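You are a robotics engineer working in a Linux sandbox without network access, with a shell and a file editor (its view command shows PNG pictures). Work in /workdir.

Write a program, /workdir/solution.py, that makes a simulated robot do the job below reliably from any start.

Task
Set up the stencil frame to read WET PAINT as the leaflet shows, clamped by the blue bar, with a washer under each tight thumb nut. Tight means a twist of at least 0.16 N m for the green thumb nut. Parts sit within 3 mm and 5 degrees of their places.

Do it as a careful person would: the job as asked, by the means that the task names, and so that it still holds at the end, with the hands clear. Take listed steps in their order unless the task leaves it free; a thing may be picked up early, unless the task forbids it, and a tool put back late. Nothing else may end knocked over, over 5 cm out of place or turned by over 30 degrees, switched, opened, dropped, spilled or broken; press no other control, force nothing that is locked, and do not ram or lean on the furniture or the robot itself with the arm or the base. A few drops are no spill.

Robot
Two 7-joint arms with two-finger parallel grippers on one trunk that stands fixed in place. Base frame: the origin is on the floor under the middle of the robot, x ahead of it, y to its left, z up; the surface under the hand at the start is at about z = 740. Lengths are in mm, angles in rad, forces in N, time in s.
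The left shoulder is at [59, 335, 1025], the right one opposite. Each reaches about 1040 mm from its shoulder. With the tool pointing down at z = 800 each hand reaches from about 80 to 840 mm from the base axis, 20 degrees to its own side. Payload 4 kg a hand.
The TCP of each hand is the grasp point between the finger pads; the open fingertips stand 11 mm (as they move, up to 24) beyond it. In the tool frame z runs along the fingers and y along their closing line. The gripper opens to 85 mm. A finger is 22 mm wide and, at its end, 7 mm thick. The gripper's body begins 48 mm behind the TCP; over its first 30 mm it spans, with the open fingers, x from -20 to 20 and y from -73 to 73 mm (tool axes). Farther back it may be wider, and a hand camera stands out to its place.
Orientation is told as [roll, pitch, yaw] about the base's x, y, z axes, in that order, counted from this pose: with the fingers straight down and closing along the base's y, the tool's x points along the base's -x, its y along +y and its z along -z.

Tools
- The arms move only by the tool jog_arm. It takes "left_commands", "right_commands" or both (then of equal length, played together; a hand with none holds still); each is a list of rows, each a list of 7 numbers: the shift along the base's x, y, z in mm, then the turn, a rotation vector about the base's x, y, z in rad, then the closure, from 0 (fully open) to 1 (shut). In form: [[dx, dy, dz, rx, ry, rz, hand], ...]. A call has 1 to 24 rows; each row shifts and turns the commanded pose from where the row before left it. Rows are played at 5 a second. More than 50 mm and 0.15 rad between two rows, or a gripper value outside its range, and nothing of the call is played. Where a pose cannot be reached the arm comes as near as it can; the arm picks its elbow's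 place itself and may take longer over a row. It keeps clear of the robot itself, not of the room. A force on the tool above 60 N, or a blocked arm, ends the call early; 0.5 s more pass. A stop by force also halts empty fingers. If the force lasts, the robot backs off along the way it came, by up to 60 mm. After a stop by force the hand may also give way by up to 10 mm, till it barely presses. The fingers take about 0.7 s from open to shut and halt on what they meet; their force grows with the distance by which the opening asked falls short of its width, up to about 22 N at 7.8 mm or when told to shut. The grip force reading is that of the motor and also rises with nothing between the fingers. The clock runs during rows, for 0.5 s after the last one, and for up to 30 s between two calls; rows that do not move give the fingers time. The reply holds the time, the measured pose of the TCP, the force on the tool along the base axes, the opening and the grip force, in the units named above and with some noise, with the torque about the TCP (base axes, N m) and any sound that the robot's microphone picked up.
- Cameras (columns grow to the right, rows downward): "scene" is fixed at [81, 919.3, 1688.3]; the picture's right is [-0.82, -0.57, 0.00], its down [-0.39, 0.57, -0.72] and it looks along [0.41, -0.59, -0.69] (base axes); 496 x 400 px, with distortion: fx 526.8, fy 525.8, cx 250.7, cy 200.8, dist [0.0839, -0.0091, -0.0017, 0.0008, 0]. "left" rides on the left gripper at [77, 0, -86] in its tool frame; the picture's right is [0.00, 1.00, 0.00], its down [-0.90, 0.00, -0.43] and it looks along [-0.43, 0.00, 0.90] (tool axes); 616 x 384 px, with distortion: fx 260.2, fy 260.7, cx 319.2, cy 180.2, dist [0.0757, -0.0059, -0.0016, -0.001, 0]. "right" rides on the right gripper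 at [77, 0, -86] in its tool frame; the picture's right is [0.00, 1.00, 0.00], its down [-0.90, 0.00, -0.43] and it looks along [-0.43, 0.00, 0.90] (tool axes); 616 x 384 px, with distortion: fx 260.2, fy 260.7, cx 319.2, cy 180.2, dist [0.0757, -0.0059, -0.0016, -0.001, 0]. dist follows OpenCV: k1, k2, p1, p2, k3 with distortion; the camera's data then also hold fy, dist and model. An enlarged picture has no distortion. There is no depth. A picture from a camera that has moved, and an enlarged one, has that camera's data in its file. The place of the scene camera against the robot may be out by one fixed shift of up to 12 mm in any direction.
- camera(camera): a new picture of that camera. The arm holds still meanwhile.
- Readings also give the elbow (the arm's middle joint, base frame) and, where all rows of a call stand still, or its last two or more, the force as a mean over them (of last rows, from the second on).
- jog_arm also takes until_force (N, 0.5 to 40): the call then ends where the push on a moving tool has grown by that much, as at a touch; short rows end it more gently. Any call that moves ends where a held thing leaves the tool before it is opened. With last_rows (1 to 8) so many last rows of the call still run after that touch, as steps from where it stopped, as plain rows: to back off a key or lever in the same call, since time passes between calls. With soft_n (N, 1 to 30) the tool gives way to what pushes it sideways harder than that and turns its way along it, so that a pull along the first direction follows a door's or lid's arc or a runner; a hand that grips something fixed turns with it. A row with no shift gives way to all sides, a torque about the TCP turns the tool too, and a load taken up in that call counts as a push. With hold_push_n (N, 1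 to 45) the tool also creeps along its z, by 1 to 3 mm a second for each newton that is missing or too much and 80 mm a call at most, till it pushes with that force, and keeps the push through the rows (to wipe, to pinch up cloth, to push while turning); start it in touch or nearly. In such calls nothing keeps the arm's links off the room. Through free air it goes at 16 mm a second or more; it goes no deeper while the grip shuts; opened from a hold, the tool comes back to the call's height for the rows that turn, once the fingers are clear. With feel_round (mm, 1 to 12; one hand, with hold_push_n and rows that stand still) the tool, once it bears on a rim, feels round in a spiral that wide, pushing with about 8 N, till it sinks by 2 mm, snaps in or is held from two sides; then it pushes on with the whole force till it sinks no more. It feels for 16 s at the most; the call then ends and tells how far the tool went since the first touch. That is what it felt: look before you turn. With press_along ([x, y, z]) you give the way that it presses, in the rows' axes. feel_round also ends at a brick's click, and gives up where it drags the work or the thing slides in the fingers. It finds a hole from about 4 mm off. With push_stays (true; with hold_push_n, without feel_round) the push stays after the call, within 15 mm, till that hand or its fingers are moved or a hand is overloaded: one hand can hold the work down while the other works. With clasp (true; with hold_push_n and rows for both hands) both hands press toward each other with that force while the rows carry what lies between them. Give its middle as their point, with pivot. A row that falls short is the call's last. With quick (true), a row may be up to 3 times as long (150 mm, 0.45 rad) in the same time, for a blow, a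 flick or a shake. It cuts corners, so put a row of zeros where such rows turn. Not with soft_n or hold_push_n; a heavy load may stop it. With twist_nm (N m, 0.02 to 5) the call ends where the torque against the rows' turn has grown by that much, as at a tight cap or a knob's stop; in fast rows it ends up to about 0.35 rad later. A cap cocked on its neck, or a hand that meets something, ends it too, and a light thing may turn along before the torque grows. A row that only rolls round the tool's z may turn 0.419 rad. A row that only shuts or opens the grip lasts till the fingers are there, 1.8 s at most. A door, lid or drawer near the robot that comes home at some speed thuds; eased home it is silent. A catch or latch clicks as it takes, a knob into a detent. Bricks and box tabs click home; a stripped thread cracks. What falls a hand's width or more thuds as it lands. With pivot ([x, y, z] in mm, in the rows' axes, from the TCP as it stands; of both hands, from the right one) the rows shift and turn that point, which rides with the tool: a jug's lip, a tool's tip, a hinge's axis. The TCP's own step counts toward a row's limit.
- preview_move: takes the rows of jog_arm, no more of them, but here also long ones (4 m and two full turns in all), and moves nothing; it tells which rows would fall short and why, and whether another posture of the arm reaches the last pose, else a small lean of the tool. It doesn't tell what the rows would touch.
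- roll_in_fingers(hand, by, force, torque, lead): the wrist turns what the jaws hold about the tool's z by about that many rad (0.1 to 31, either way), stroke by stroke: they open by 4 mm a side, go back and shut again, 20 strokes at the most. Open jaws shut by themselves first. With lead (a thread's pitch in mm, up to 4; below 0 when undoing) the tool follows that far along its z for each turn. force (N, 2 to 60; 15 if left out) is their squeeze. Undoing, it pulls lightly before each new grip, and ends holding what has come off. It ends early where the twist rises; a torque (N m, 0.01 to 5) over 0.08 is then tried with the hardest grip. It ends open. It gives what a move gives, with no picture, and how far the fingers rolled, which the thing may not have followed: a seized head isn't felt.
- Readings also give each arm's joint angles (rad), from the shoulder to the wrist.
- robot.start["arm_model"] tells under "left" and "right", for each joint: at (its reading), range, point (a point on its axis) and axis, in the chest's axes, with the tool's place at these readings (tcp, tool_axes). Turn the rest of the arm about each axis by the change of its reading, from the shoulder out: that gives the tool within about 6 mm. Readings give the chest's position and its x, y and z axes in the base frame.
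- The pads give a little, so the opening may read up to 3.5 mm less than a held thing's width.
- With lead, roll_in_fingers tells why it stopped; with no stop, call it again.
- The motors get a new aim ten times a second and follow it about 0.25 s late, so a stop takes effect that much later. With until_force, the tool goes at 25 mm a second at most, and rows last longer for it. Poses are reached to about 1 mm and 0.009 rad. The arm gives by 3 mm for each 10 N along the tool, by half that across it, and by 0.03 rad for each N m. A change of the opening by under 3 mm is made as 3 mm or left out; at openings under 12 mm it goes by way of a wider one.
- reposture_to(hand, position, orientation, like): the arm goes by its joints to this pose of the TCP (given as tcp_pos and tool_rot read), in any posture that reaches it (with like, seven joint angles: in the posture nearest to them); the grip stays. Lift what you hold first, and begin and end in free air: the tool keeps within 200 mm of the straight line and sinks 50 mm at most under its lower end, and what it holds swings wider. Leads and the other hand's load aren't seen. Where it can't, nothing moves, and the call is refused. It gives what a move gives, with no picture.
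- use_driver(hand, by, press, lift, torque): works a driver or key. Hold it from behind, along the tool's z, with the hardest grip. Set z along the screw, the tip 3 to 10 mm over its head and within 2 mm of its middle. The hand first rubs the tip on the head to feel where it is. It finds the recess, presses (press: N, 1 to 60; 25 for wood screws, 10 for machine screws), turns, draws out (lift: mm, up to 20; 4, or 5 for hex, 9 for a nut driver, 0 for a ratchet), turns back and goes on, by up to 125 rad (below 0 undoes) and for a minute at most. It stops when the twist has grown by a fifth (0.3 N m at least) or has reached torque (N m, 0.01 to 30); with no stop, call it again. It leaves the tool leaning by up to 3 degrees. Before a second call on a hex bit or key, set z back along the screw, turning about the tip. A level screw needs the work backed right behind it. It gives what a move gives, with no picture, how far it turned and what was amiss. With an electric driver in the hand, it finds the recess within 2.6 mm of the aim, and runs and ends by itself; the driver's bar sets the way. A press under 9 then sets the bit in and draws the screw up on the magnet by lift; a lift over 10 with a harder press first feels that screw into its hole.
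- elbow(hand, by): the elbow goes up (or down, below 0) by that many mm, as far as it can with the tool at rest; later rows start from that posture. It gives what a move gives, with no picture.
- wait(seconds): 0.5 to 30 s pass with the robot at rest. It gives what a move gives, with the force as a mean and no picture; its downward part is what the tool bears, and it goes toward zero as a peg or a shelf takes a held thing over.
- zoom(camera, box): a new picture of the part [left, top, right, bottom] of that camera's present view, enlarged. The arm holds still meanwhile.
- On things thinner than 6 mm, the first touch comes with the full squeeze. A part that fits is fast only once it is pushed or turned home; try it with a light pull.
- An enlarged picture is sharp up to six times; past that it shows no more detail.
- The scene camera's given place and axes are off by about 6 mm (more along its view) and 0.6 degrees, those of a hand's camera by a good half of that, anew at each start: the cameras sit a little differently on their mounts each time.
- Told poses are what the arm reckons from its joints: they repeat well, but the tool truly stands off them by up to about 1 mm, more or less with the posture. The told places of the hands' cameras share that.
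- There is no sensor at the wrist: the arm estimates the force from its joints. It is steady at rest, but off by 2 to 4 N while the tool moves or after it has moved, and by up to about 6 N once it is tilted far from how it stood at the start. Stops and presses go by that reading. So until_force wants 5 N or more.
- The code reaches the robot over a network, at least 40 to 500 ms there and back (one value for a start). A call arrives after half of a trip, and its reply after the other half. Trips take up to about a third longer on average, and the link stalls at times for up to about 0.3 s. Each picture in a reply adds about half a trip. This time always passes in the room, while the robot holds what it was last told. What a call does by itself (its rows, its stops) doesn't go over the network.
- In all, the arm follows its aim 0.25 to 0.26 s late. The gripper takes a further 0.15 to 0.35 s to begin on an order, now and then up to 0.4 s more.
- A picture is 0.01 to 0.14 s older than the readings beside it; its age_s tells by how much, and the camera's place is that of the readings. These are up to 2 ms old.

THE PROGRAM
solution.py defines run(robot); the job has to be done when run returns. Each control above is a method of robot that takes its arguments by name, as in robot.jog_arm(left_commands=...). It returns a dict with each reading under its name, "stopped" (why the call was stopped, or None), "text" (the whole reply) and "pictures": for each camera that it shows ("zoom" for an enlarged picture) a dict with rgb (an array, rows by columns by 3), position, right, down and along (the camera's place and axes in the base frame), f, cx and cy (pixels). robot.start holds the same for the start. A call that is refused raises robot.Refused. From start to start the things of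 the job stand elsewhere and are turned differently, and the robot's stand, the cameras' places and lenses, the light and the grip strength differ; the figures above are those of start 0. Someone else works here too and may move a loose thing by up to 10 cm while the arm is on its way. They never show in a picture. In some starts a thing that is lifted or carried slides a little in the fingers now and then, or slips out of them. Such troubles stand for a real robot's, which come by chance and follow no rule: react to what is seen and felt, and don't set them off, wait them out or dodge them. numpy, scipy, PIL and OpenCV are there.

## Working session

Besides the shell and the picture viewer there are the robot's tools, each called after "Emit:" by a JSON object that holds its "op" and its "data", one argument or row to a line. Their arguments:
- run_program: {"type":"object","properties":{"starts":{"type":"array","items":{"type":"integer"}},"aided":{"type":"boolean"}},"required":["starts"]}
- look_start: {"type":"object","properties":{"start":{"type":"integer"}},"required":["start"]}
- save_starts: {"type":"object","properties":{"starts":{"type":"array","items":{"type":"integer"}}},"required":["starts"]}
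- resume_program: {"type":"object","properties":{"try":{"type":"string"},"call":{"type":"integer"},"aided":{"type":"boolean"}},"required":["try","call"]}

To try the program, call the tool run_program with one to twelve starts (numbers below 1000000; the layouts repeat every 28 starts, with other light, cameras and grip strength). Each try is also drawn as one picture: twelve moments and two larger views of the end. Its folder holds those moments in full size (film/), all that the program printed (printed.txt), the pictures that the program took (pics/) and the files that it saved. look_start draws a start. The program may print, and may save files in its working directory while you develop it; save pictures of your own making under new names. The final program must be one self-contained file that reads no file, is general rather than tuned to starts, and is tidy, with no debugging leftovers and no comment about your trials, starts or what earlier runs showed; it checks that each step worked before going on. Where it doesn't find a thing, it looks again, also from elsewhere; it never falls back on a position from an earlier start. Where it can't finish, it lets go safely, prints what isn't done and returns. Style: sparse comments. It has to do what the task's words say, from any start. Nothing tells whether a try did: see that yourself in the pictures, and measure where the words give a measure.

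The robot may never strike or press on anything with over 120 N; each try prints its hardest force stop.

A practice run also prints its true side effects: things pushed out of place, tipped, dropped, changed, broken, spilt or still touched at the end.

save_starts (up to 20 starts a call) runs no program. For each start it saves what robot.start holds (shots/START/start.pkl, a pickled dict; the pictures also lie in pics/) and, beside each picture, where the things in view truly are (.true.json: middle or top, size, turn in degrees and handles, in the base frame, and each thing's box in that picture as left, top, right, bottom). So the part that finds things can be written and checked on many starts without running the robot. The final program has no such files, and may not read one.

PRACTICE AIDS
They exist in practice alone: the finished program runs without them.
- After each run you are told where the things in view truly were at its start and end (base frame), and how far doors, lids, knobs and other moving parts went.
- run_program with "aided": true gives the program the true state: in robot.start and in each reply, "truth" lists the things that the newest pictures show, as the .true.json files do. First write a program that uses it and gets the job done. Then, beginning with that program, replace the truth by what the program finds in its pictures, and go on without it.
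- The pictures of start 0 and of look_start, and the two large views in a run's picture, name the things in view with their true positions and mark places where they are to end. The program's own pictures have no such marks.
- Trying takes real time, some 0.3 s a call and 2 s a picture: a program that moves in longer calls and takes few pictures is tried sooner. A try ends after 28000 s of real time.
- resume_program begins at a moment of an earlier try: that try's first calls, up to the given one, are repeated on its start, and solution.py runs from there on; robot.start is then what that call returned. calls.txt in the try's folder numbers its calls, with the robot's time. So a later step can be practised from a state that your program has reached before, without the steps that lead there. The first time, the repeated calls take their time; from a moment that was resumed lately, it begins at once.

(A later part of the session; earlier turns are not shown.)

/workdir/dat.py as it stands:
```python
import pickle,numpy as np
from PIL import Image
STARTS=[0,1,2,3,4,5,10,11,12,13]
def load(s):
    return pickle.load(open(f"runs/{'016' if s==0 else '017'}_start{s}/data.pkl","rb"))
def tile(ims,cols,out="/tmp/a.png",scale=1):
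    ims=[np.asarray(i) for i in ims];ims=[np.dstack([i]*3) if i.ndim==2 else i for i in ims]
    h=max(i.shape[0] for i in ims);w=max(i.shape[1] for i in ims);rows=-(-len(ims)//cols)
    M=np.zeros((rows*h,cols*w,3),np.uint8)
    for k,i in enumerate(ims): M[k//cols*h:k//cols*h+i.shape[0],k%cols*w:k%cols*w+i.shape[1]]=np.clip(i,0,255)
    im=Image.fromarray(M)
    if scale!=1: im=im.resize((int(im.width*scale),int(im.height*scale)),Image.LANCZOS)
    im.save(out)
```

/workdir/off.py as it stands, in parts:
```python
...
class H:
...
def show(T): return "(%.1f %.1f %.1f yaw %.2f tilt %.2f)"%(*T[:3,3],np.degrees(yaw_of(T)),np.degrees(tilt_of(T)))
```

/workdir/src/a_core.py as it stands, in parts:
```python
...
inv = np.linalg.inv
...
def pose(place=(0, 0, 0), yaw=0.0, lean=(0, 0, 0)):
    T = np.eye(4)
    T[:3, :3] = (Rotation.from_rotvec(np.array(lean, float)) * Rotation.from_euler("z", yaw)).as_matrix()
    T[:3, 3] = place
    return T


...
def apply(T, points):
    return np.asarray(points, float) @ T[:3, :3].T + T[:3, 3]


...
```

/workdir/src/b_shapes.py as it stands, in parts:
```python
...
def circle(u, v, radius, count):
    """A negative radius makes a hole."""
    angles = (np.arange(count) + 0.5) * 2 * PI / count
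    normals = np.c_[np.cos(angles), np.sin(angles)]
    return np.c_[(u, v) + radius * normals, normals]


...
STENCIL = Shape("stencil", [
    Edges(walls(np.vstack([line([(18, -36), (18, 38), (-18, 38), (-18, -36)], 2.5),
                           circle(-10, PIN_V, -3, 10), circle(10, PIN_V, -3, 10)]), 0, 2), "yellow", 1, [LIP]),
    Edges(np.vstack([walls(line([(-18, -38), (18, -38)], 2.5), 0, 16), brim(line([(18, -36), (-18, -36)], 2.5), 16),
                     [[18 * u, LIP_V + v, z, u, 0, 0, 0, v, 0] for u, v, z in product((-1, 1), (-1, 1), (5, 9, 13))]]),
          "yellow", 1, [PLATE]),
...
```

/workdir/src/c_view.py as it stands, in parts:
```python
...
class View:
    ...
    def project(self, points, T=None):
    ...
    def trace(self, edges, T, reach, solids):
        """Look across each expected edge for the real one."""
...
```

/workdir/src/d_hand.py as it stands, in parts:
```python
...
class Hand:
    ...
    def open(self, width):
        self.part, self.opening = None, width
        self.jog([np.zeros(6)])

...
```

```bash
cd /workdir && cat src/f_job.py src/y_debug.py
```

```text
# ---------------------------------------------------------------- doing the job

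# pinch: the gripped point; beyond: how far the fingertips pass it; floor: the least height of their corners;
# holes: the points that have to meet their pins; entry: their height over the bench when they first meet them.
Handling = namedtuple("Handling", "width opening pinch beyond floor holes entry")
HANDLING = {
    "stencil": Handling(2.0, 14.0, (0, LIP_V, 10), 5.5, 4.5, [(-10, PIN_V, 0), (10, PIN_V, 0), (0, LIP_V, 0)], PIN_TOP),
    "bar": Handling(15.0, 27.0, (0, 0, 8), 3.5, 4.0, [(-STUD_U, 0, 0), (STUD_U, 0, 0)], STUD_TOP),
    "washer": Handling(20.0, 31.0, (0, 0, 1), 4.5, -8.0, [(0, 0, 0)], STUD_TOP),
    "nut": Handling(25.6, 38.0, (0, 0, 11), 7.0, 3.0, [(0, 0, 0)], STUD_TOP),
}
BAR_TOP, NUT_START, TIGHT = FRAME_TOP + 14, STUD_TOP - 10, 0.26
Plan = namedtuple("Plan", "cost hand grasp grip seat")


def grasps(part):
    """Tool poses in the part's axes: cost, the pose to close at, and the pose that the pads then give."""
    how, shape = HANDLING[part.shape.name], part.shape
    yaws = {"washer": grid([-PI / 2, PI / 2], [0, -0.25, 0.25]), "nut": grid(np.arange(12) * PI / 6, [0])}
    yaws = yaws.get(shape.name, grid([0, PI], [0]))
    shifts = {"stencil": (0, -6, 6), "bar": (0, -15, 15)}.get(shape.name, (0,))
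    swings = (0, -0.1, 0.1) if shape is BAR else (0, -0.1, 0.1, -0.2, 0.2, -0.35, 0.35, -0.5, 0.5)
    cants = (0, -0.07, 0.07, -0.14, 0.14) if shape is STENCIL else (0,)
    tips = grid([-11, 11], [-how.opening / 2 - 5, how.opening / 2 + 5], [tip_reach(how.opening)])
    options = []
    for (yaw, skew), shift, swing, cant in product(yaws, shifts, swings, cants):
        pinch = pose(np.add(how.pinch, (shift, 0, 0)), yaw + skew)
        back = DOWN @ pose((0, 0, how.beyond - tip_reach(how.width)))
        grasp, square = (pinch @ pose(lean=(angle, swing, 0)) @ back for angle in (cant, 0))
        lift = max(0, how.floor - apply(grasp, tips)[:, 2].min())
        cost = 60 * abs(swing) + 250 * abs(cant) + 40 * abs(skew) + 1.5 * abs(shift)
        options.append((cost, raised(grasp, lift), raised(square, lift)))
    return sorted(options, key=lambda option: option[0])


def turned(seat, shape):
    """The poses in the frame that are as good as this one."""
    count = {"stencil": 1, "bar": 2}.get(shape.name, 12)
    return [seat @ pose(yaw=2 * PI * k / count) for k in range(count)]


class Job(Bench):
    def __init__(self, robot):
        super().__init__(robot)
        self.steps = [(letter, pose((PITCH * (slot - 4), 0, FRAME_TOP))) for slot, letter in enumerate(TEXT)]
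        self.steps.append(("bar", pose((0, STUD_V, FRAME_TOP + 2))))
        self.steps += [(key, pose((u, STUD_V, z))) for key, z in (("washer", BAR_TOP), ("nut", NUT_START))
                       for u in (-STUD_U, STUD_U)]

    # -------- choosing how to take a part

    def seat_for(self, hand, part, grip, seat):
        """The best way for the hand to bring the part to its seat with this grip, and its cost."""
        options = []
        for option in turned(seat, part.shape):
            T = hand.frame @ option @ inv(grip)
            lean = tilt_of(T @ DOWN)
            if lean < 0.3 and hand.reaches(T, 20) and hand.reaches(raised(T, 45), 20):
                # The camera should be over free pins, over the frame when at a stud, and away from the other hand.
                toward = (inv(hand.frame) @ T)[0, 0]
                cost = {"stencil": -4 * toward, "bar": -10 * hand.side * T[1, 0]}.get(
                    part.shape.name, 30 + 30 * toward * np.sign(seat[0, 3]))
                options.append((cost + abs(hand.angles(T)[2] - PI), option))
        return min(options, key=lambda option: option[0], default=(None, None))

    def plan(self, part, seat):
        how, best = HANDLING[part.shape.name], None
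        body, fingers = hand_points(how.opening), finger_points(how.opening)
        near = [(T, box) for T, box in self.solids(part) + [(self.hands[0].frame, box) for box in frame_shape().boxes]
                if box_gap(apply(part.T, how.pinch), T, box) < 60]
        for base, grasp, square in grasps(part):
            if best and base > best.cost + 10:
                break
            T = part.T @ grasp
            hands = [hand for hand in self.hands if hand.reaches(T) and hand.reaches(raised(T, 50))]
            headroom = self.leaflets.gap(apply(T, body)) if hands else 0
            if headroom < 5:
                continue
            room = min([box_gap(apply(T, fingers), *solid).min() for solid in near], default=9)
            base += max(0, 20 - headroom) + 4 * max(0, 4 - room) + 150 * (room < 0)
            for hand in hands:
                extra, option = self.seat_for(hand, part, inv(square), seat)
                if option is None and part.shape is WASHER:
                    continue
                cost = base + (120 if option is None else extra) + apart(hand.T, T) / 100
                if best is None or cost < best.cost:
                    best = Plan(cost, hand, grasp, inv(square), option)
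        return best

    # -------- taking

    def confirm(self, hand, part):
        """Look at the part from just above it; a part that has gone is struck off."""
        view = hand.look()
        if part.shape is BAR:
            found = fit(BAR, [view], part.T, [0.01, 3, 0.6, 0.004, 0.004, 0.01], (6, 4, 2, 1.5))
            note("confirm", hand, [view], [(BAR, found)], (), found.T)
            now = Part(BAR, found.T) if found.quality > 0.7 else None
        else:
            guess = part.rest if part.shape is WASHER else part.T
            now = self.examine(hand, part.shape, np.r_[guess[:2, 3], BENCH], 9, yaw_of(guess) + np.radians(np.arange(-12, 13, 3)))
        if now is None or now.key != part.key:
            self.parts.remove(part)
            raise Gone("the %s isn't where it was" % part.name)
        part.T, part.rest = (pose(now.T[:3, 3], yaw_of(part.T)) if part.shape is NUT else now.T), now.rest

    def pick(self, part, plan):
        hand, how = plan.hand, HANDLING[part.shape.name]
        hand.opening = how.opening
        self.travel(hand, raised(part.T @ plan.grasp, 45))
        self.confirm(hand, part)
        goal = part.T @ plan.grasp
        hand.move(raised(goal, 18))
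        hand.settle(raised(goal, 18), [(0, 0, 20)], within=0.7, tries=3)
        if hand.move(goal, step=6, until_force=8) and hand.T[2, 3] > goal[2, 3] + 2.5:
            raise Trouble("the fingers came down on something beside the %s" % part.name)
        log("  pick", show(inv(goal) @ hand.T))
        hand.open(0.0)
        if not 0.5 * how.width < hand.width < how.width + 2.5:
            hand.open(how.opening)
            raise Trouble("the fingers missed the %s" % part.name)
        grip = inv(hand.T) @ part.T
        grip = shifted(plan.grip, (grip[:3, 3] - (inv(plan.grasp))[:3, 3]) * (part.shape is not STENCIL, 0, part.shape is not STENCIL))
        hand.part, hand.grip, hand.held_width, part.seat = part, grip, hand.width, None
        hand.rise(12)

    # -------- measuring what is held

    def see_grip(self, hand, views, solids=()):
        """Measure how the part sits in the fingers."""
        shape, best = hand.part.shape, None
        pads = inv(hand.grip) @ pose((0, 0, 18))
        for x, z, swing in ((0, 0, 0), (-4, 0, 0), (4, 0, 0), (0, 5, 0), (0, 0, -0.25), (0, 0, 0.25), (-9, 0, 0), (9, 0, 0)):
            start = hand.T @ hand.grip @ pads @ pose((x, 0, z), lean=(0, swing * (0.15 if shape is BAR else 1), 0)) @ inv(pads)
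            reaches = {"bar": (10, 7, 4, 2.5, 1.5, 1), "stencil": (5, 3, 2, 1.2, 1)}.get(shape.name, (3, 2, 1.2, 0.8, 0.6))
            found = fit(shape, views, start, [4, 0.6, 3, 0.015, 0.1, 0.015], reaches, solids, pads)
            if best is None or found.quality > best.quality + 0.03:
                best = found
            if best.quality > 0.85:
                break
        note("grip", hand, views, [(shape, best)], solids, inv(pads) @ inv(hand.grip) @ inv(hand.T) @ best.T @ pads)
        if best.quality < 0.55:
            raise Trouble("the %s doesn't sit well in the fingers" % hand.part.name)
        hand.grip = inv(hand.T) @ best.T

    def measure(self, hand):
        """The frame's pose, with the grip measured in the same pictures."""
        part, views = hand.part, [hand.look()]
        if part.shape in (WASHER, NUT):
            views.append(hand.zoom(apply(hand.T @ hand.grip, (0, 0, 8 * (part.shape is NUT))), 19))
        load = [(hand.T @ hand.grip, np.array(box) + [[-2], [2]]) for box in part.shape.boxes]
        frame = self.see_frame(hand, views[:1], load)
        if part.shape is BAR:
            views += self.see_stud(self.other(hand), frame, load)
        same = [solid for other in self.seated(STENCIL) for solid in other.solids()] if part.shape is STENCIL else []
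        self.see_grip(hand, views[1:] if part.shape in (WASHER, NUT) else views, same)
        return frame

    def near_stud(self, hand):
        studs = apply(hand.frame, [(u, STUD_V, STUD_TOP) for u in (-STUD_U, STUD_U)])
        return studs[(hand.side * studs[:, 1]).argmax()]

    def see_stud(self, helper, frame, load):
        """The helper's views of its end of the frame, shifted so that they agree with the given frame."""
        views = [helper.look(), helper.zoom(self.near_stud(helper), 38)]
        seen = self.see_frame(helper, views, load)
        for view in views:
            view.T = frame @ inv(seen) @ view.T
            view.fingers = [(frame @ inv(seen) @ T, box) for T, box in view.fingers]
        return views

    # -------- putting

    def line_up(self, hand, seat, within):
        """Bring the held part to a pose in the frame, looking till it is there."""
        holes = HANDLING[hand.part.shape.name].holes
        for attempt in range(5):
            frame = self.measure(hand)
            miss = apply(inv(frame) @ hand.T @ hand.grip, holes) - apply(seat, holes)
            log("  miss", np.round(miss, 2).tolist())
            goal = frame @ seat @ inv(hand.grip)
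            if tilt_of(goal @ DOWN) > 0.45 or not hand.reaches(goal, 3):
                raise Trouble("the %s has turned too far in the fingers" % hand.part.name)
            if norm(miss[:, :2], axis=1).max() < within * (1 + 0.25 * attempt) and abs(miss[:, 2]).max() < 1.3:
                return goal
            if abs(miss).max() > 3:
                hand.move(goal, step=10, turn=0.04, until_force=12)
            hand.settle(goal, apply(hand.grip, holes))
            if within > 1.5:
                return goal
        raise Trouble("the %s won't line up" % hand.part.name)

    def insert(self, hand, seat):
        part, how = hand.part, HANDLING[hand.part.shape.name]
        above = raised(seat, how.entry + 2.2 - seat[2, 3])
        # A stencil comes down a little way off its neighbour, till it is past the neighbour's lip.
        aside = sum(3 * np.sign(seat[0, 3] - other.seat[0, 3]) for other in self.seated(STENCIL)
                    if part.shape is STENCIL and apart(seat, other.seat) < 1.5 * PITCH)
        high = shifted(above, (aside, 0, 10))
        self.travel(hand, hand.frame @ raised(high, max(0, CRUISE + 12 * (part.shape is BAR) - BENCH - high[2, 3])) @ inv(hand.grip))
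        if part.shape is BAR:
            helper = self.other(hand)
            helper.opening = 0.0
            self.fly(helper, self.vantage(self.near_stud(helper), (0, 55, 95), [helper], beside=hand.T)[1])
        for attempt in range(4):
            goal = self.line_up(hand, high if attempt == 0 else above, 9)
            if attempt == 0:
                goal = raised(goal, -10)
                hand.move(goal, step=4, until_force=7)
            goal = self.line_up(hand, above, 0.55)
            drop = above[2, 3] - seat[2, 3] + (-2.5 if part.shape is BAR else 0.3)
            touched = hand.jog([np.r_[0, 0, -drop / 6, 0, 0, 0]] * 6, until_force=7)
            frame = self.measure(hand)
            miss = apply(inv(frame) @ hand.T @ hand.grip, how.holes) - apply(seat, how.holes)
            log("  down", touched, np.round(miss, 2).tolist())
            if miss[:, 2].max() < (2.5 if part.shape is STENCIL else 5.5):
                return
            hand.rise(goal[2, 3] + 2 - hand.T[2, 3])
        raise Trouble("the %s won't go on" % part.name)

    def free_spot(self, part):
        """The nearest bare place on the bench that both hands reach."""
        radius = 0.5 * norm(np.ptp(np.array(part.shape.boxes), axis=(0, 1))[:2])
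        spots = [spot for spot in grid(np.arange(280, 680, 15), np.arange(-200, 280, 15), [BENCH])
                 if all(norm(spot + (0, 0, 330) - hand.shoulder) < hand.span - 60 for hand in self.hands)]
        spots = np.array(spots)
        solids = self.solids(part) + [(self.hands[0].frame, box) for box in frame_shape().boxes]
        yaw = yaw_of(self.hands[0].frame)
        outline = box_points(((-202, -8, 0), (202, 8, 0)), 20) if part.shape is BAR else circle(0, 0, radius, 16) @ np.eye(4, 3) * (1, 1, 0)
        points = (spots[:, None] + apply(pose(yaw=yaw), outline)).reshape(-1, 3)
        room = np.min([box_gap(points, *solid) for solid in solids], axis=0).reshape(len(spots), -1).min(1)
        cost = norm(spots - part.T[:3, 3], axis=1) + 100 * np.maximum(0, 25 - room)
        return pose(spots[cost.argmin()], yaw)

    def set_down(self, hand):
        """Lay the held part on a free place; a washer goes back on its rest."""
        part = hand.part
        place = raised(part.rest, 16) if part.shape is WASHER else self.free_spot(part)
        count = {"washer": 2, "bar": 2}.get(part.shape.name, 8)
        goals = [place @ pose(yaw=2 * PI * k / count) @ inv(hand.grip) for k in range(count)]
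        goal = min(goals, key=lambda T: 100 * (not hand.reaches(raised(T, 50))) + abs(hand.angles(T)[2] - hand.roll) / 4
                   + 2 * abs(T[1, 1]) * (part.shape is STENCIL))
        self.travel(hand, raised(goal, 12))
        hand.move(raised(goal, -1), step=5, until_force=7)
        part.T = goal @ hand.grip
        hand.open(HANDLING[part.shape.name].opening)
        hand.rise(40)

    def release(self, hand, seat):
        """Let go, and look whether the part has stayed in its seat."""
        part, how = hand.part, HANDLING[hand.part.shape.name]
        hand.open(how.opening)
        if part.shape is NUT:
            seat = self.tighten(hand, seat)
        hand.rise(32)
        views = [hand.look()]
        others = [solid for other in self.seated(part.shape) for solid in other.solids()]
        frame = self.see_frame(hand, views, [(hand.frame @ seat, box) for box in part.shape.boxes])
        if part.shape is BAR:
            views += self.see_stud(self.other(hand), frame, [(hand.frame @ seat, box) for box in BAR.boxes])
        elif part.shape is not STENCIL:
            views = [hand.zoom(apply(frame @ seat, (0, 0, 8 * (part.shape is NUT))), 22)]
            others += [(frame, box) for box in frame_shape().boxes[2:] if part.shape is WASHER]
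        found = fit(part.shape, views, frame @ seat, [1.5, 1.5, 2, 0.04, 0.04, 0.04], (4, 2.5, 1.5, 1), others)
        miss = apply(inv(frame) @ found.T, how.holes) - apply(seat, how.holes)
        note("seated", hand, views, [(part.shape, found)], others, inv(seat) @ inv(frame) @ found.T)
        part.T = found.T
        if found.quality < 0.5 or abs(miss[:2]).max() > 2.0 or abs(miss).max() > 3.5:
            raise Trouble("the %s isn't in its seat" % part.name)
        part.seat = inv(frame) @ found.T

    def tighten(self, hand, seat):
        """Roll the nut down the stud till the twist is reached; returns its seat on the washer."""
        top = hand.T[2, 3]
        stud = apply(hand.frame @ seat, (0, 0, 0))
        goal = tool((*stud[:2], top), yaw_of(hand.T @ DOWN))
        hand.settle(goal)
        for _ in range(7):
            reply = self.robot.roll_in_fingers(hand=hand.name, by=20.0, lead=1.0, torque=TIGHT)
            stop = hand.read(reply)
            log("  roll", stop, reply["fingers rolled"], np.round(hand.T[:3, 3] - goal[:3, 3], 1), [t for t in reply["text"].splitlines() if ":" not in t or "twist" in t])
            if stop and "torque asked for" in stop:
                hand.opening = HANDLING["nut"].opening
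                return raised(seat, BAR_TOP + 2 - NUT_START)
        raise Trouble("the nut doesn't tighten")

    # -------- the steps

    def choose(self, key, seat):
        """The loose part that is best for this seat, with the plan to take it."""
        options = [(self.plan(part, seat), part) for part in self.parts if part.key == key and part.seat is None]
        goal = self.hands[0].frame @ seat
        return min(options, key=lambda o: (o[0].cost if o[0] else 400) + apart(o[1].T, goal) / 10, default=(None, None))

    def do(self, key, seat):
        near = None
        for attempt in range(10):
            part = hand = None
            try:
                if near is not None or key in self.missing():
                    self.hunt(key, near)
                near = None
                plan, part = self.choose(key, seat)
                if part is None:
                    break
                log("PLAN", part.name, show(part.T), plan and (round(plan.cost), plan.hand.name, show(plan.grasp @ DOWN), plan.seat is not None))
                if plan is None:
                    raise Trouble("out of reach")
                hand = plan.hand
                self.pick(part, plan)
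                if plan.seat is None:
                    self.set_down(hand)
                    continue
                self.insert(hand, plan.seat)
                self.release(hand, plan.seat)
                return True
            except Trouble as trouble:
                log("TROUBLE", trouble)
                if isinstance(trouble, (Dropped, Gone)):
                    near = part.T[:3, 3]
                    if part in self.parts:
                        self.parts.remove(part)
                    if hand:
                        hand.open(HANDLING[part.shape.name].opening)
                elif hand and hand.part:
                    self.set_down(hand)
        return False

    def run(self):
        for hand in self.hands:
            self.calibrate(hand)
            self.survey(hand)
        for key, seat in self.steps:
            if not self.do(key, seat):
                print("Not done:", repr(key))
                break
        for hand in self.hands:
            self.park(hand)


def run(robot):
    Job(robot).run()

import pickle, time
_N = [0]
def show(T):
    x = untwist(T)
    return "(%.1f %.1f %.1f | %.2f %.2f %.2f)" % (*x[:3], *np.degrees(yaw_and_lean(T)[1][:2]), np.degrees(yaw_of(T)))
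def note(tag, hand, views, items, solids, T):
    _N[0] += 1
    print("  #%d %s %s %s %s" % (_N[0], tag, hand.name[0] if hand else "", " ".join("%s q%.2f s%.2f" % (s.name, f.quality, f.seen) for s, f in items), show(T)), flush=True)
    ims = []
    for view in views:
        im = view.picture["rgb"].copy()
        for shape, f in items:
            home = view.T
            view.T = home @ f.mount
            for e in shape.edges:
                P = view.outline(e, f.T)[0]
                for x, y in view.project(P[view.shows(P, solids)]):
                    im[int(round(y)), int(round(x))] = (255, 0, 0)
            view.T = home
        ims.append(im[:384])
    cv2.imwrite("n%03d.jpg" % _N[0], np.hstack(ims)[..., ::-1], [cv2.IMWRITE_JPEG_QUALITY, 92])
    pickle.dump(([(v.picture, v.T, v.tool, v.tint, v.fingers) for v in views], [(s.name, f.T) for s, f in items], solids), open("n%03d.pkl" % _N[0], "wb"))
def log(*a):
    print(*a, flush=True)
```

```bash
cd /workdir && grep -v "examine" runs/021_start1/printed.txt | cut -c1-200 | head -130
```

```text
  #1 find frame l frame q0.98 s0.74 (579.4 230.5 739.1 | -0.02 0.08 -89.37)
  #2 calibrate l frame q0.99 s0.56 (0.4 -2.4 -1.4 | -0.09 0.10 -0.26)
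  #12 bar  bar q0.99 s0.70 (397.3 197.2 739.9 | 0.01 -0.04 98.59)
  #18 find frame r frame q0.99 s0.94 (576.3 226.2 742.8 | -0.08 -0.05 -89.20)
  #19 calibrate r frame q1.00 s0.57 (2.2 2.6 4.1 | 0.38 0.21 -0.13)
PLAN W stencil (697.3 80.8 739.8 | 0.22 0.08 -94.37) (2, 'left', '(0.0 -37.0 28.8 | 0.00 0.00 180.00)', True)
  pick (-0.6 0.2 0.0 | -0.29 -0.19 -0.14)
  #21 frame l frame q1.00 s0.24 (0.1 0.0 -0.1 | 0.04 0.03 0.04)
  #22 grip l stencil q0.91 s0.77 (0.2 -0.4 2.1 | -0.02 0.53 -0.18)
  miss [[0.07, 0.48, 19.59], [0.07, 0.47, 19.75], [0.02, 0.48, 19.5]]
  #23 frame l frame q1.00 s0.19 (-0.3 -0.2 -0.1 | 0.02 -0.06 -0.04)
  #24 grip l stencil q0.98 s0.77 (0.9 0.4 -1.1 | -0.09 -0.00 -0.13)
  miss [[1.16, -0.73, 2.2], [1.16, -0.68, 2.21], [1.32, -0.71, 2.6]]
  #25 frame l frame q1.00 s0.19 (-0.1 0.2 -0.3 | 0.05 0.03 0.04)
  #26 grip l stencil q0.97 s0.77 (-0.0 0.1 0.1 | 0.12 0.17 -0.00)
  miss [[0.72, 0.31, 0.84], [0.72, 0.19, 0.73], [0.32, 0.25, 0.58]]
  #27 frame l frame q1.00 s0.19 (0.2 0.1 -0.3 | 0.02 0.01 -0.03)
  #28 grip l stencil q0.98 s0.77 (-0.0 -0.1 0.1 | 0.03 -0.15 0.00)
  miss [[0.08, 0.71, 1.0], [0.08, 0.64, 0.97], [-0.16, 0.68, 0.69]]
  #29 frame l frame q0.99 s0.19 (0.1 -0.2 -0.0 | 0.04 -0.10 -0.04)
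  #30 grip l stencil q0.80 s0.77 (0.4 -0.0 -0.4 | -0.23 -0.72 -0.30)
  down False [[-0.17, 0.58, 0.34], [-0.17, 0.63, 0.03], [0.01, 0.61, 0.21]]
  #31 frame l frame q0.97 s0.25 (-0.1 -0.2 -0.1 | -0.03 -0.05 0.03)
  #32 seated l stencil q0.86 s0.95 (0.2 0.7 -0.0 | -1.14 1.69 0.82)
PLAN E stencil (681.3 337.6 739.9 | -0.00 0.94 -90.69) (-1, 'left', '(0.0 -37.0 28.8 | 0.00 0.00 180.00)', True)
  pick (-0.2 -0.1 -0.9 | 0.52 0.04 0.16)
  #34 frame l frame q0.99 s0.26 (-0.1 0.5 -0.1 | 0.05 0.06 0.10)
  #35 grip l stencil q0.96 s0.65 (-0.1 -0.4 2.9 | -0.28 -0.43 -0.20)
  miss [[0.3, 0.31, 18.82], [0.3, 0.25, 18.68], [0.11, 0.28, 19.46]]
  #36 frame l frame q0.97 s0.21 (0.1 -0.3 -0.2 | 0.01 0.03 -0.04)
  #37 grip l stencil q0.97 s0.57 (0.5 0.8 0.2 | 0.99 0.86 0.09)
  miss [[3.56, 0.01, 1.32], [3.56, -0.08, 1.75], [3.29, -0.02, 0.52]]
  #38 frame l frame q1.00 s0.20 (-0.1 -0.3 -0.4 | -0.01 0.02 -0.04)
  #39 grip l stencil q0.95 s0.54 (-0.5 -0.3 0.8 | 0.14 0.10 0.09)
  miss [[-0.5, 0.35, 0.68], [-0.5, 0.36, 0.64], [-0.47, 0.36, 0.43]]
  #40 frame l frame q0.98 s0.21 (0.1 0.4 -0.2 | 0.03 0.09 0.05)
  #41 grip l stencil q0.74 s0.57 (-0.4 -0.2 0.9 | -0.24 -1.70 -0.81)
  down False [[-2.09, -0.2, -1.32], [-2.11, 0.07, -1.94], [-1.18, -0.06, -1.58]]
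  #42 frame l frame q1.00 s0.25 (-0.0 -0.1 -0.6 | 0.13 -0.02 -0.04)
  #43 seated l stencil q0.76 s0.70 (0.2 0.5 -2.3 | 0.90 1.09 0.91)
PLAN T stencil (693.9 138.8 739.7 | 0.01 0.16 -88.96) (0, 'left', '(0.0 -37.0 28.8 | 0.00 0.00 180.00)', True)
  pick (-0.6 -0.6 0.1 | -0.08 0.07 -0.11)
  #45 frame l frame q1.00 s0.27 (0.3 -0.1 0.1 | 0.07 0.01 0.02)
  #46 grip l stencil q0.95 s0.66 (0.4 -0.4 2.2 | -0.19 -0.72 -0.32)
  miss [[-0.14, 1.04, 18.83], [-0.14, 1.1, 18.51], [0.07, 1.07, 18.63]]
  #47 frame l frame q0.98 s0.22 (-0.5 0.4 -0.1 | 0.02 -0.02 -0.04)
  #48 grip l stencil q0.95 s0.57 (0.6 0.4 -0.0 | 0.48 0.44 -0.08)
  miss [[4.03, 0.11, 0.97], [4.03, 0.05, 1.17], [3.84, 0.08, 0.4]]
  #49 frame l frame q0.99 s0.21 (0.2 -0.1 -0.0 | 0.02 0.01 0.03)
  #50 grip l stencil q0.94 s0.54 (-0.3 0.2 0.4 | 0.41 0.37 0.28)
  miss [[-0.18, 0.42, 0.18], [-0.18, 0.26, 0.28], [-0.74, 0.35, -0.37]]
  #51 frame l frame q1.00 s0.21 (-0.1 -0.2 -0.3 | -0.02 0.05 0.01)
  #52 grip l stencil q0.90 s0.54 (-0.3 -0.2 0.6 | 0.19 0.06 0.06)
  miss [[-0.19, 0.88, -0.31], [-0.19, 0.86, -0.23], [-0.25, 0.87, -0.24]]
  #53 frame l frame q0.98 s0.21 (0.3 0.1 0.1 | 0.02 -0.01 -0.01)
  #54 grip l stencil q0.94 s0.54 (0.3 0.2 -0.4 | -0.07 -0.08 0.00)
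  miss [[0.48, -0.45, 1.78], [0.48, -0.47, 1.71], [0.44, -0.46, 1.43]]
  #55 frame l frame q1.00 s0.21 (-0.3 0.1 -0.2 | -0.01 0.01 -0.01)
  #56 grip l stencil q0.94 s0.54 (0.0 0.0 0.1 | 0.09 0.01 -0.02)
  miss [[0.07, 0.29, 0.98], [0.07, 0.28, 1.02], [0.05, 0.29, 1.05]]
  #57 frame l frame q1.00 s0.22 (0.1 -0.2 -0.5 | 0.02 0.01 -0.01)
  #58 grip l stencil q0.70 s0.58 (1.0 0.2 -0.3 | -0.11 -1.69 -0.84)
  down False [[-0.01, -0.1, 0.48], [-0.02, 0.18, -0.08], [0.93, 0.04, 0.38]]
  #59 frame l frame q1.00 s0.27 (-0.2 0.0 -0.1 | 0.10 -0.03 -0.00)
  #60 seated l stencil q0.74 s0.67 (0.1 0.9 -2.3 | 0.91 1.21 0.82)
TROUBLE the T stencil isn't in its seat
PLAN T stencil (575.9 305.9 748.5 | 1.19 -1.00 -88.23) (9, 'left', '(0.0 -37.0 28.8 | 0.00 0.00 180.00)', True)
TROUBLE the T stencil isn't where it was
PLAN T stencil (770.7 -79.4 739.9 | 0.31 0.47 55.58) (146, 'right', '(-6.4 -37.0 31.1 | 0.00 -20.05 0.00)', False)
  pick (0.0 0.3 0.3 | 0.01 -0.26 -0.22)
PLAN T stencil (550.0 -125.0 740.0 | 0.00 0.00 90.95) (4, 'left', '(0.0 -37.0 28.8 | 0.00 0.00 180.00)', True)
  pick (0.1 -0.1 -0.2 | -0.08 -0.06 0.03)
  #80 frame l frame q0.97 s0.28 (0.4 0.0 -0.2 | 0.18 -0.03 0.04)
  #81 grip l stencil q0.72 s0.65 (0.7 -0.4 1.4 | -0.41 -0.35 -0.49)
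  miss [[-1.14, -0.23, 19.7], [-1.14, -0.04, 19.5], [-0.49, -0.13, 20.45]]
  #82 frame l frame q1.00 s0.23 (-0.4 -0.1 -0.3 | 0.03 -0.05 -0.07)
  #83 grip l stencil q0.61 s0.61 (6.5 0.3 -0.6 | -0.33 -4.89 -2.66)
  miss [[6.01, -0.45, 6.78], [5.9, 0.38, 4.96], [8.77, 0.02, 5.63]]
  #84 frame l frame q1.00 s0.21 (0.4 -0.3 -0.3 | 0.00 -0.02 0.05)
  #85 grip l stencil q0.59 s0.57 (-5.0 1.2 -2.7 | 0.20 4.54 3.03)
  miss [[-0.75, 0.92, 4.88], [-0.83, -0.15, 6.42], [-4.38, 0.49, 4.73]]
  #86 frame l frame q0.97 s0.21 (0.2 0.1 -0.3 | 0.04 -0.01 0.04)
  #87 grip l stencil q0.70 s0.61 (10.5 1.0 0.4 | 1.38 -8.77 -4.89)
  miss [[4.61, -1.7, 6.4], [4.31, 0.05, 3.44], [10.13, -0.55, 2.68]]
TROUBLE stopped in row 1 (left hand): the force on the tool passed its limit at 67 N (the readings are from after the stop); the commanded pose is now the measured one
PLAN T stencil (550.0 -125.0 740.0 | -0.00 -0.00 -89.00) (3, 'left', '(0.0 -37.0 28.8 | 0.00 0.00 180.00)', True)
  pick (0.2 -0.7 0.1 | -0.06 -0.32 0.00)
  #93 frame l frame q0.97 s0.27 (-0.1 -0.2 0.1 | 0.08 0.14 0.03)
  #94 grip l stencil q0.73 s0.65 (-0.4 -0.4 2.2 | -0.27 -0.31 -0.41)
  miss [[-1.35, 0.47, 18.86], [-1.35, 0.57, 18.86], [-1.01, 0.52, 19.29]]
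  #95 frame l frame q1.00 s0.23 (0.2 0.2 -0.4 | -0.02 0.02 -0.04)
  #96 grip l stencil q0.71 s0.58 (1.7 1.5 -0.0 | 1.50 0.22 -0.32)
  miss [[4.35, -0.6, 6.55], [4.35, -0.39, 6.55], [5.09, -0.47, 4.77]]
  #97 frame l frame q0.99 s0.21 (-0.2 -0.1 -0.3 | 0.00 -0.03 -0.01)
  #98 grip l stencil q0.63 s0.60 (6.1 0.7 -1.9 | 0.48 -5.50 -1.02)
  miss [[3.6, -0.32, 2.67], [3.5, -0.07, 0.71], [4.34, -0.18, 0.92]]
  #99 frame l frame q1.00 s0.21 (0.0 -0.1 -0.4 | -0.01 -0.01 -0.01)
  #100 grip l stencil q0.56 s0.62 (0.7 0.2 -1.9 | -1.02 4.33 3.20)
  miss [[4.62, 0.97, 3.57], [4.54, -0.13, 5.05], [0.81, 0.53, 4.63]]
TROUBLE stopped in row 1 (left hand): the force on the tool passed its limit at 61 N (the readings are from after the stop); the commanded pose is now the measured one
PLAN T stencil (550.0 -125.0 740.0 | 0.00 -0.00 -89.02) (3, 'left', '(0.0 -37.0 28.8 | 0.00 0.00 180.00)', True)
  pick (-0.3 -0.5 0.0 | -0.11 0.08 0.09)
  #106 frame l frame q0.93 s0.27 (-0.2 0.1 -0.0 | 0.08 0.07 0.10)
  #107 grip l stencil q0.79 s0.65 (-0.2 -0.4 1.9 | -0.15 -0.56 -0.27)
  miss [[-1.14, 0.29, 20.21], [-1.14, 0.46, 19.95], [-0.58, 0.38, 19.98]]
  #108 frame l frame q0.99 s0.23 (-0.1 -0.2 -0.3 | 0.05 -0.01 -0.07)
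  #109 grip l stencil q0.74 s0.57 (1.4 0.6 0.2 | 0.85 -0.34 -0.58)
  miss [[4.21, -0.44, 5.9], [4.21, -0.34, 5.87], [4.57, -0.38, 4.71]]
  #110 frame l frame q0.98 s0.21 (-0.1 0.1 -0.2 | -0.06 0.04 0.01)
  #111 grip l stencil q0.58 s0.61 (4.6 0.5 -3.4 | 0.03 1.62 1.78)
  miss [[6.17, 0.27, 4.59], [6.14, -0.46, 5.2], [3.67, -0.05, 4.7]]
TROUBLE stopped in row 1 (left hand): the force on the tool passed its limit at 62 N (the readings are from after the stop); the commanded pose is now the measured one
PLAN T stencil (550.0 -125.0 740.0 | -0.00 -0.00 -88.98) (3, 'left', '(0.0 -37.0 28.8 | 0.00 0.00 180.00)', True)
  pick (-0.4 -0.5 0.2 | -0.15 -0.05 0.07)
  #117 frame l frame q0.93 s0.27 (0.2 -0.3 -0.2 | 0.03 0.07 0.07)
  #118 grip l stencil q0.74 s0.66 (0.2 -0.1 2.0 | 0.17 -0.32 -0.31)
  miss [[-1.11, 0.62, 20.59], [-1.11, 0.7, 20.49], [-0.85, 0.66, 20.08]]
  #119 frame l frame q0.99 s0.23 (-0.4 0.1 0.0 | -0.04 -0.01 -0.02)
  #120 grip l stencil q0.71 s0.58 (1.4 1.1 0.0 | 1.16 0.02 -0.33)
  miss [[5.04, -0.55, 6.07], [5.04, -0.42, 6.1], [5.5, -0.47, 4.6]]
  #121 frame l frame q1.00 s0.21 (0.1 0.0 -0.0 | -0.01 0.02 -0.02)
  #122 grip l stencil q0.55 s0.62 (4.3 0.1 -3.7 | -0.81 1.99 2.41)
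TROUBLE the T stencil doesn't sit well in the fingers
PLAN T stencil (550.0 -125.0 740.0 | -0.00 0.00 -88.94) (3, 'left', '(0.0 -37.0 28.8 | 0.00 0.00 180.00)', True)
  pick (-0.2 -0.2 -0.5 | -0.20 -0.27 0.05)
  #128 frame l frame q0.96 s0.27 (-0.2 0.0 0.0 | 0.04 0.09 0.02)
  #129 grip l stencil q0.68 s0.65 (0.1 0.0 2.2 | 0.11 0.06 -0.29)
  miss [[0.24, 0.79, 19.3], [0.24, 0.8, 19.43], [0.29, 0.79, 19.35]]
  #130 frame l frame q0.98 s0.23 (0.1 0.1 -0.1 | -0.02 0.02 -0.00)
  #131 grip l stencil q0.73 s0.59 (1.6 0.9 0.1 | 1.06 -0.51 -0.54)
```

```bash
cd /workdir && cat > mo.py <<'EOF'
import sys, cv2, numpy as np
# usage: mo.py rundir out scale cols x0,y0,x1,y1|- n1 n2 ...
d, out, scale, cols, crop = sys.argv[1], sys.argv[2], float(sys.argv[3]), int(sys.argv[4]), sys.argv[5]
ims = []
for n in sys.argv[6:]:
    im = cv2.imread("%s/n%03d.jpg" % (d, int(n)))
    if crop != "-":
        x0, y0, x1, y1 = map(int, crop.split(","))
        im = im[y0:y1, x0:x1]
    im = cv2.resize(im, None, fx=scale, fy=scale, interpolation=cv2.INTER_CUBIC)
    cv2.putText(im, "#" + n, (4, 16), cv2.FONT_HERSHEY_SIMPLEX, 0.6, (255, 255, 255), 2)
    ims.append(im)
h, w = max(i.shape[0] for i in ims), max(i.shape[1] for i in ims)
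ims = [cv2.copyMakeBorder(i, 0, h - i.shape[0], 0, w - i.shape[1], cv2.BORDER_CONSTANT) for i in ims]
while len(ims) % cols: ims.append(np.zeros_like(ims[0]))
cv2.imwrite(out, np.vstack([np.hstack(ims[k:k + cols]) for k in range(0, len(ims), cols)]))
EOF
python mo.py runs/021_start1 /tmp/a.png 2 3 160,20,480,330 28 30 32 56 58 60
```

```text
(no output)
```

View /tmp/a.png

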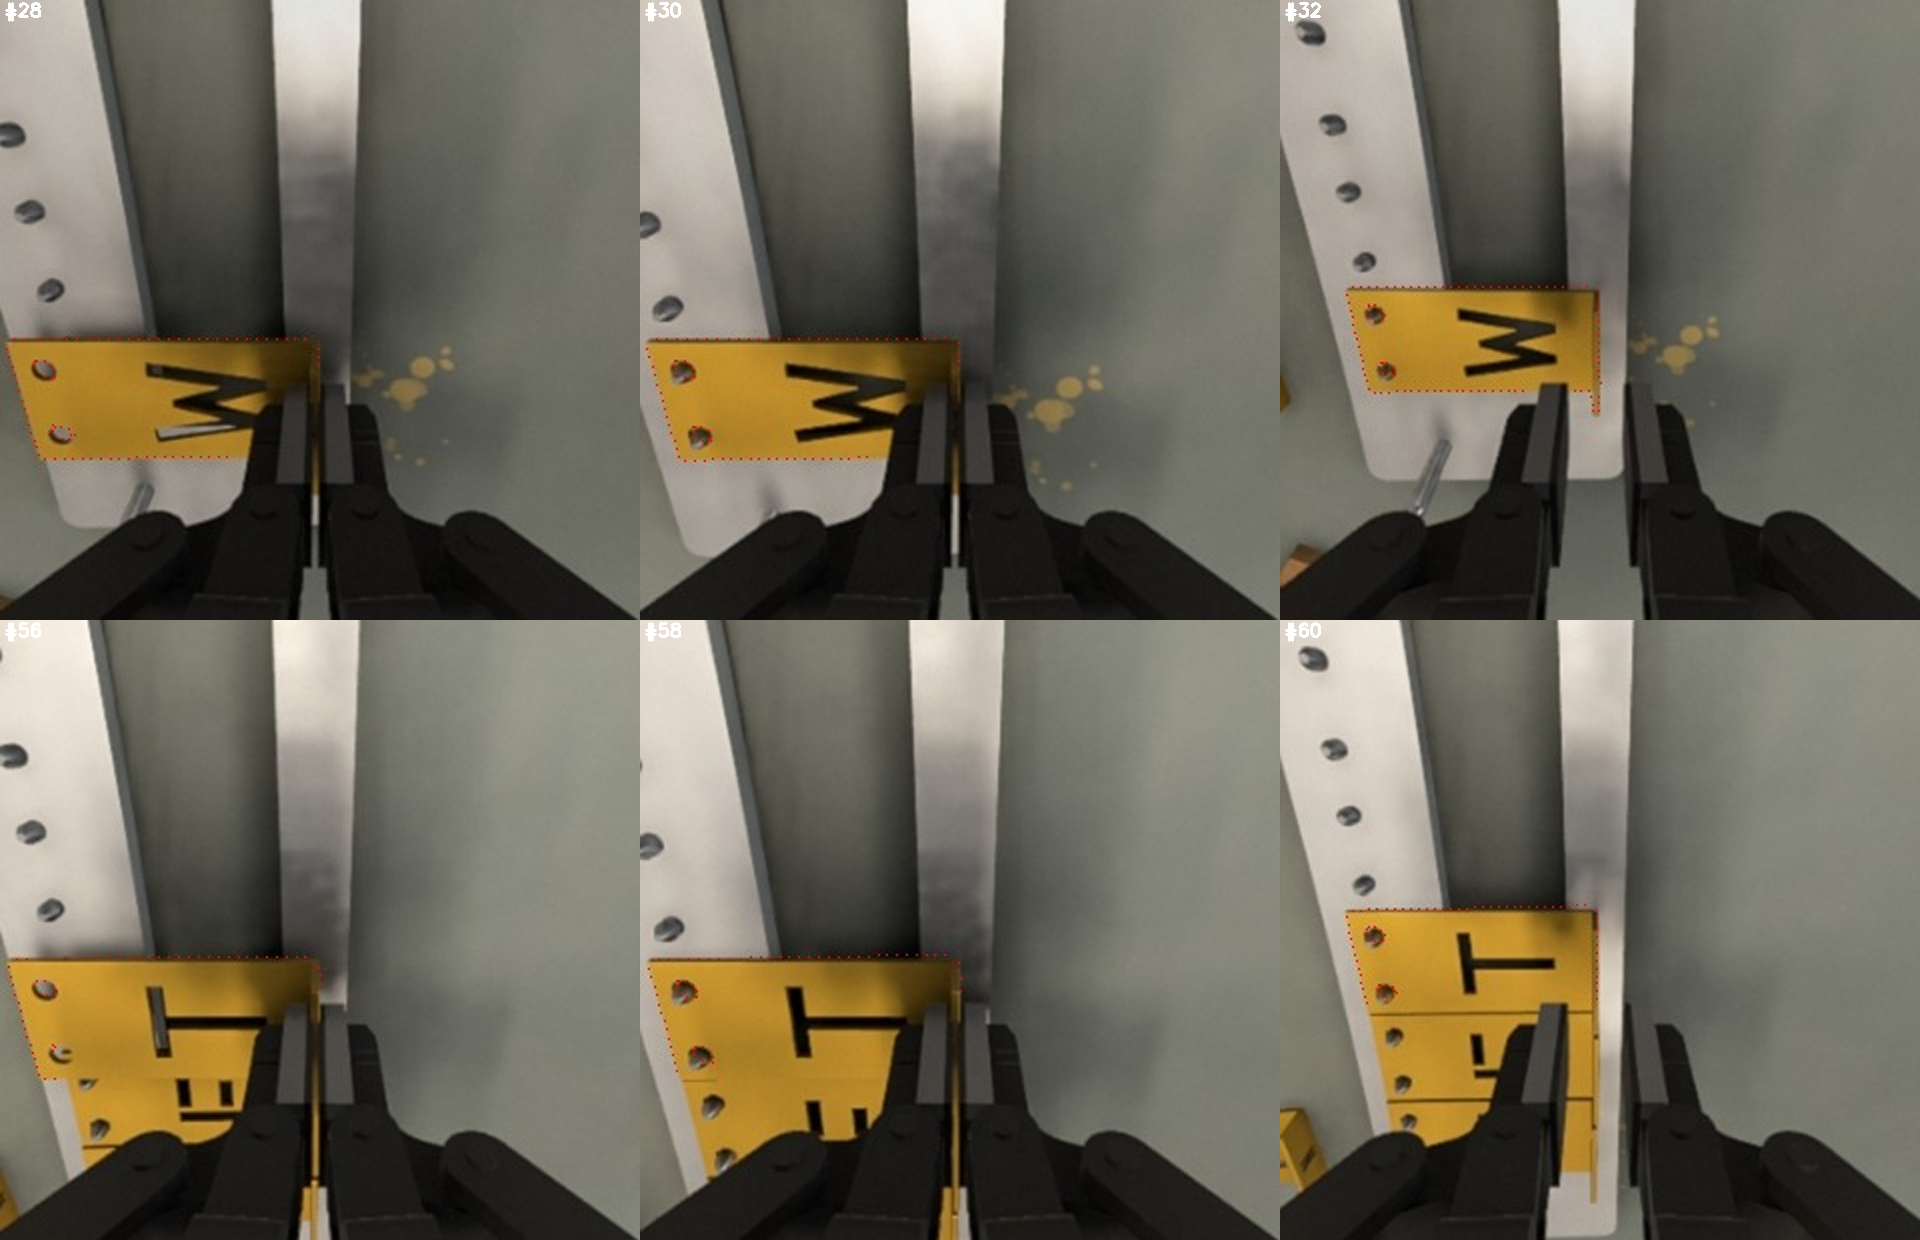

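```bash
cd /workdir && cat off.py && cat runs/021_start1/calls.txt | sed -n 55,100p | cut -c1-200; ls runs/021_start1 | head -20; ls runs/021_start1/pics | head
```

```text
from dat import *
import time
for f in ("a_core","b_shapes","c_view"): exec(open(f"src/{f}.py").read())
class H:
    def __init__(s): s.width=0;s.mount=np.eye(4);s.tint=np.ones(3);s.calibrated=False
def tint(p):
    m=np.median(p["rgb"][:200,100:520].reshape(-1,3),0);return m/m.mean()
def draw(view,items,solids=(),k=1):
    im=cv2.resize(view.picture["rgb"],None,fx=k,fy=k,interpolation=cv2.INTER_CUBIC)
    for shape,T in items:
        for e in shape.edges:
            P=view.outline(e,T)[0];P=P[view.shows(P,solids)]
            for x,y in (view.project(P)+.5)*k-.5: im[int(round(y)),int(round(x))]=(255,0,0);
    return im
def truthT(t,z=BENCH): return pose((*t["centre"][:2],z),np.radians(t["yaw"]))
def show(T): return "(%.1f %.1f %.1f yaw %.2f tilt %.2f)"%(*T[:3,3],np.degrees(yaw_of(T)),np.degrees(tilt_of(T)))
55 81.4 s jog_arm
56 82.2 s jog_arm
57 83.8 s jog_arm
58 85.2 s jog_arm
59 86.4 s jog_arm
60 87.7 s jog_arm
61 90.1 s jog_arm
62 90.2 s camera
63 92.0 s jog_arm
64 92.8 s jog_arm
65 93.7 s jog_arm
66 94.5 s jog_arm
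67 95.9 s jog_arm
68 96.0 s camera
69 97.0 s jog_arm
70 97.8 s jog_arm
71 98.7 s jog_arm
72 99.5 s jog_arm
73 100.3 s jog_arm
74 101.1 s jog_arm
75 102.0 s jog_arm
76 102.1 s camera
77 103.1 s jog_arm
78 103.9 s jog_arm
79 104.0 s camera
80 106.0 s jog_arm
81 106.1 s camera
82 107.6 s jog_arm
83 108.8 s jog_arm
84 108.9 s camera
85 110.1 s jog_arm
86 111.6 s jog_arm
87 111.7 s camera
88 112.8 s jog_arm
89 113.7 s jog_arm
90 115.2 s jog_arm
91 116.6 s jog_arm
92 117.8 s jog_arm
93 119.1 s jog_arm
94 120.5 s jog_arm
95 120.6 s camera
96 122.4 s jog_arm
97 123.2 s jog_arm
98 124.0 s jog_arm
99 125.5 s jog_arm
100 125.6 s camera
calls.txt
film
film.png
n001.jpg
n001.pkl
n002.jpg
n002.pkl
n003.jpg
n003.pkl
n004.jpg
n004.pkl
n005.jpg
n005.pkl
n006.jpg
n006.pkl
n007.jpg
n007.pkl
n008.jpg
n008.pkl
n009.jpg
000_left.json
000_left.png
000_right.json
000_right.png
000_scene.json
000_scene.png
004_left.json
004_left.png
006_left.json
006_left.png
```

```bash
cd /workdir && cat >> off.py <<'EOF'
import pickle
def note_data(run, n):
    vs, items, solids = pickle.load(open("runs/%s/n%03d.pkl" % (run, n), "rb"))
    views = []
    for picture, T, tl, tn, fingers in vs:
        h = H(); h.calibrated = True; h.tint = tn
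        v = View(picture, h); v.T, v.tool, v.fingers = T, tl, fingers
        views.append(v)
    return views, items, solids
def arrows(view, shape, T, solids=(), k=6, box=None, reach=1.5):
    im = cv2.resize(view.picture["rgb"], None, fx=k, fy=k, interpolation=cv2.INTER_CUBIC)
    for e in shape.edges:
        rows, _ = view.trace(e, T, reach, solids)
        for r in rows:
            p = (view.project(apply(T, r[:3])) + .5) * k - .5; q = (r[3:5] + .5) * k - .5
            cv2.circle(im, tuple(int(round(v)) for v in p), 2, (255, 0, 0), -1)
            if r[8]: cv2.circle(im, tuple(int(round(v)) for v in q), 2, (0, 255, 255), -1)
    if box: im = im[box[1] * k:box[3] * k, box[0] * k:box[2] * k]
    return im
EOF
cat > t1.py <<'EOF'
from off import *
views, items, solids = note_data("021_start1", 22)
v = views[0]; T = items[0][1]
print(show(inv(v.tool) @ T))
Tn = T @ pose((0,0,2.1))
a = arrows(v, STENCIL, T, k=7, box=(150,175,350,270)); b = arrows(v, STENCIL, Tn, k=7, box=(150,175,350,270))
cv2.imwrite("/tmp/a.png", np.vstack([a, b])[..., ::-1])
EOF
python t1.py
```

```text
(0.2 -37.4 30.9 yaw -176.10 tilt 179.47)
```

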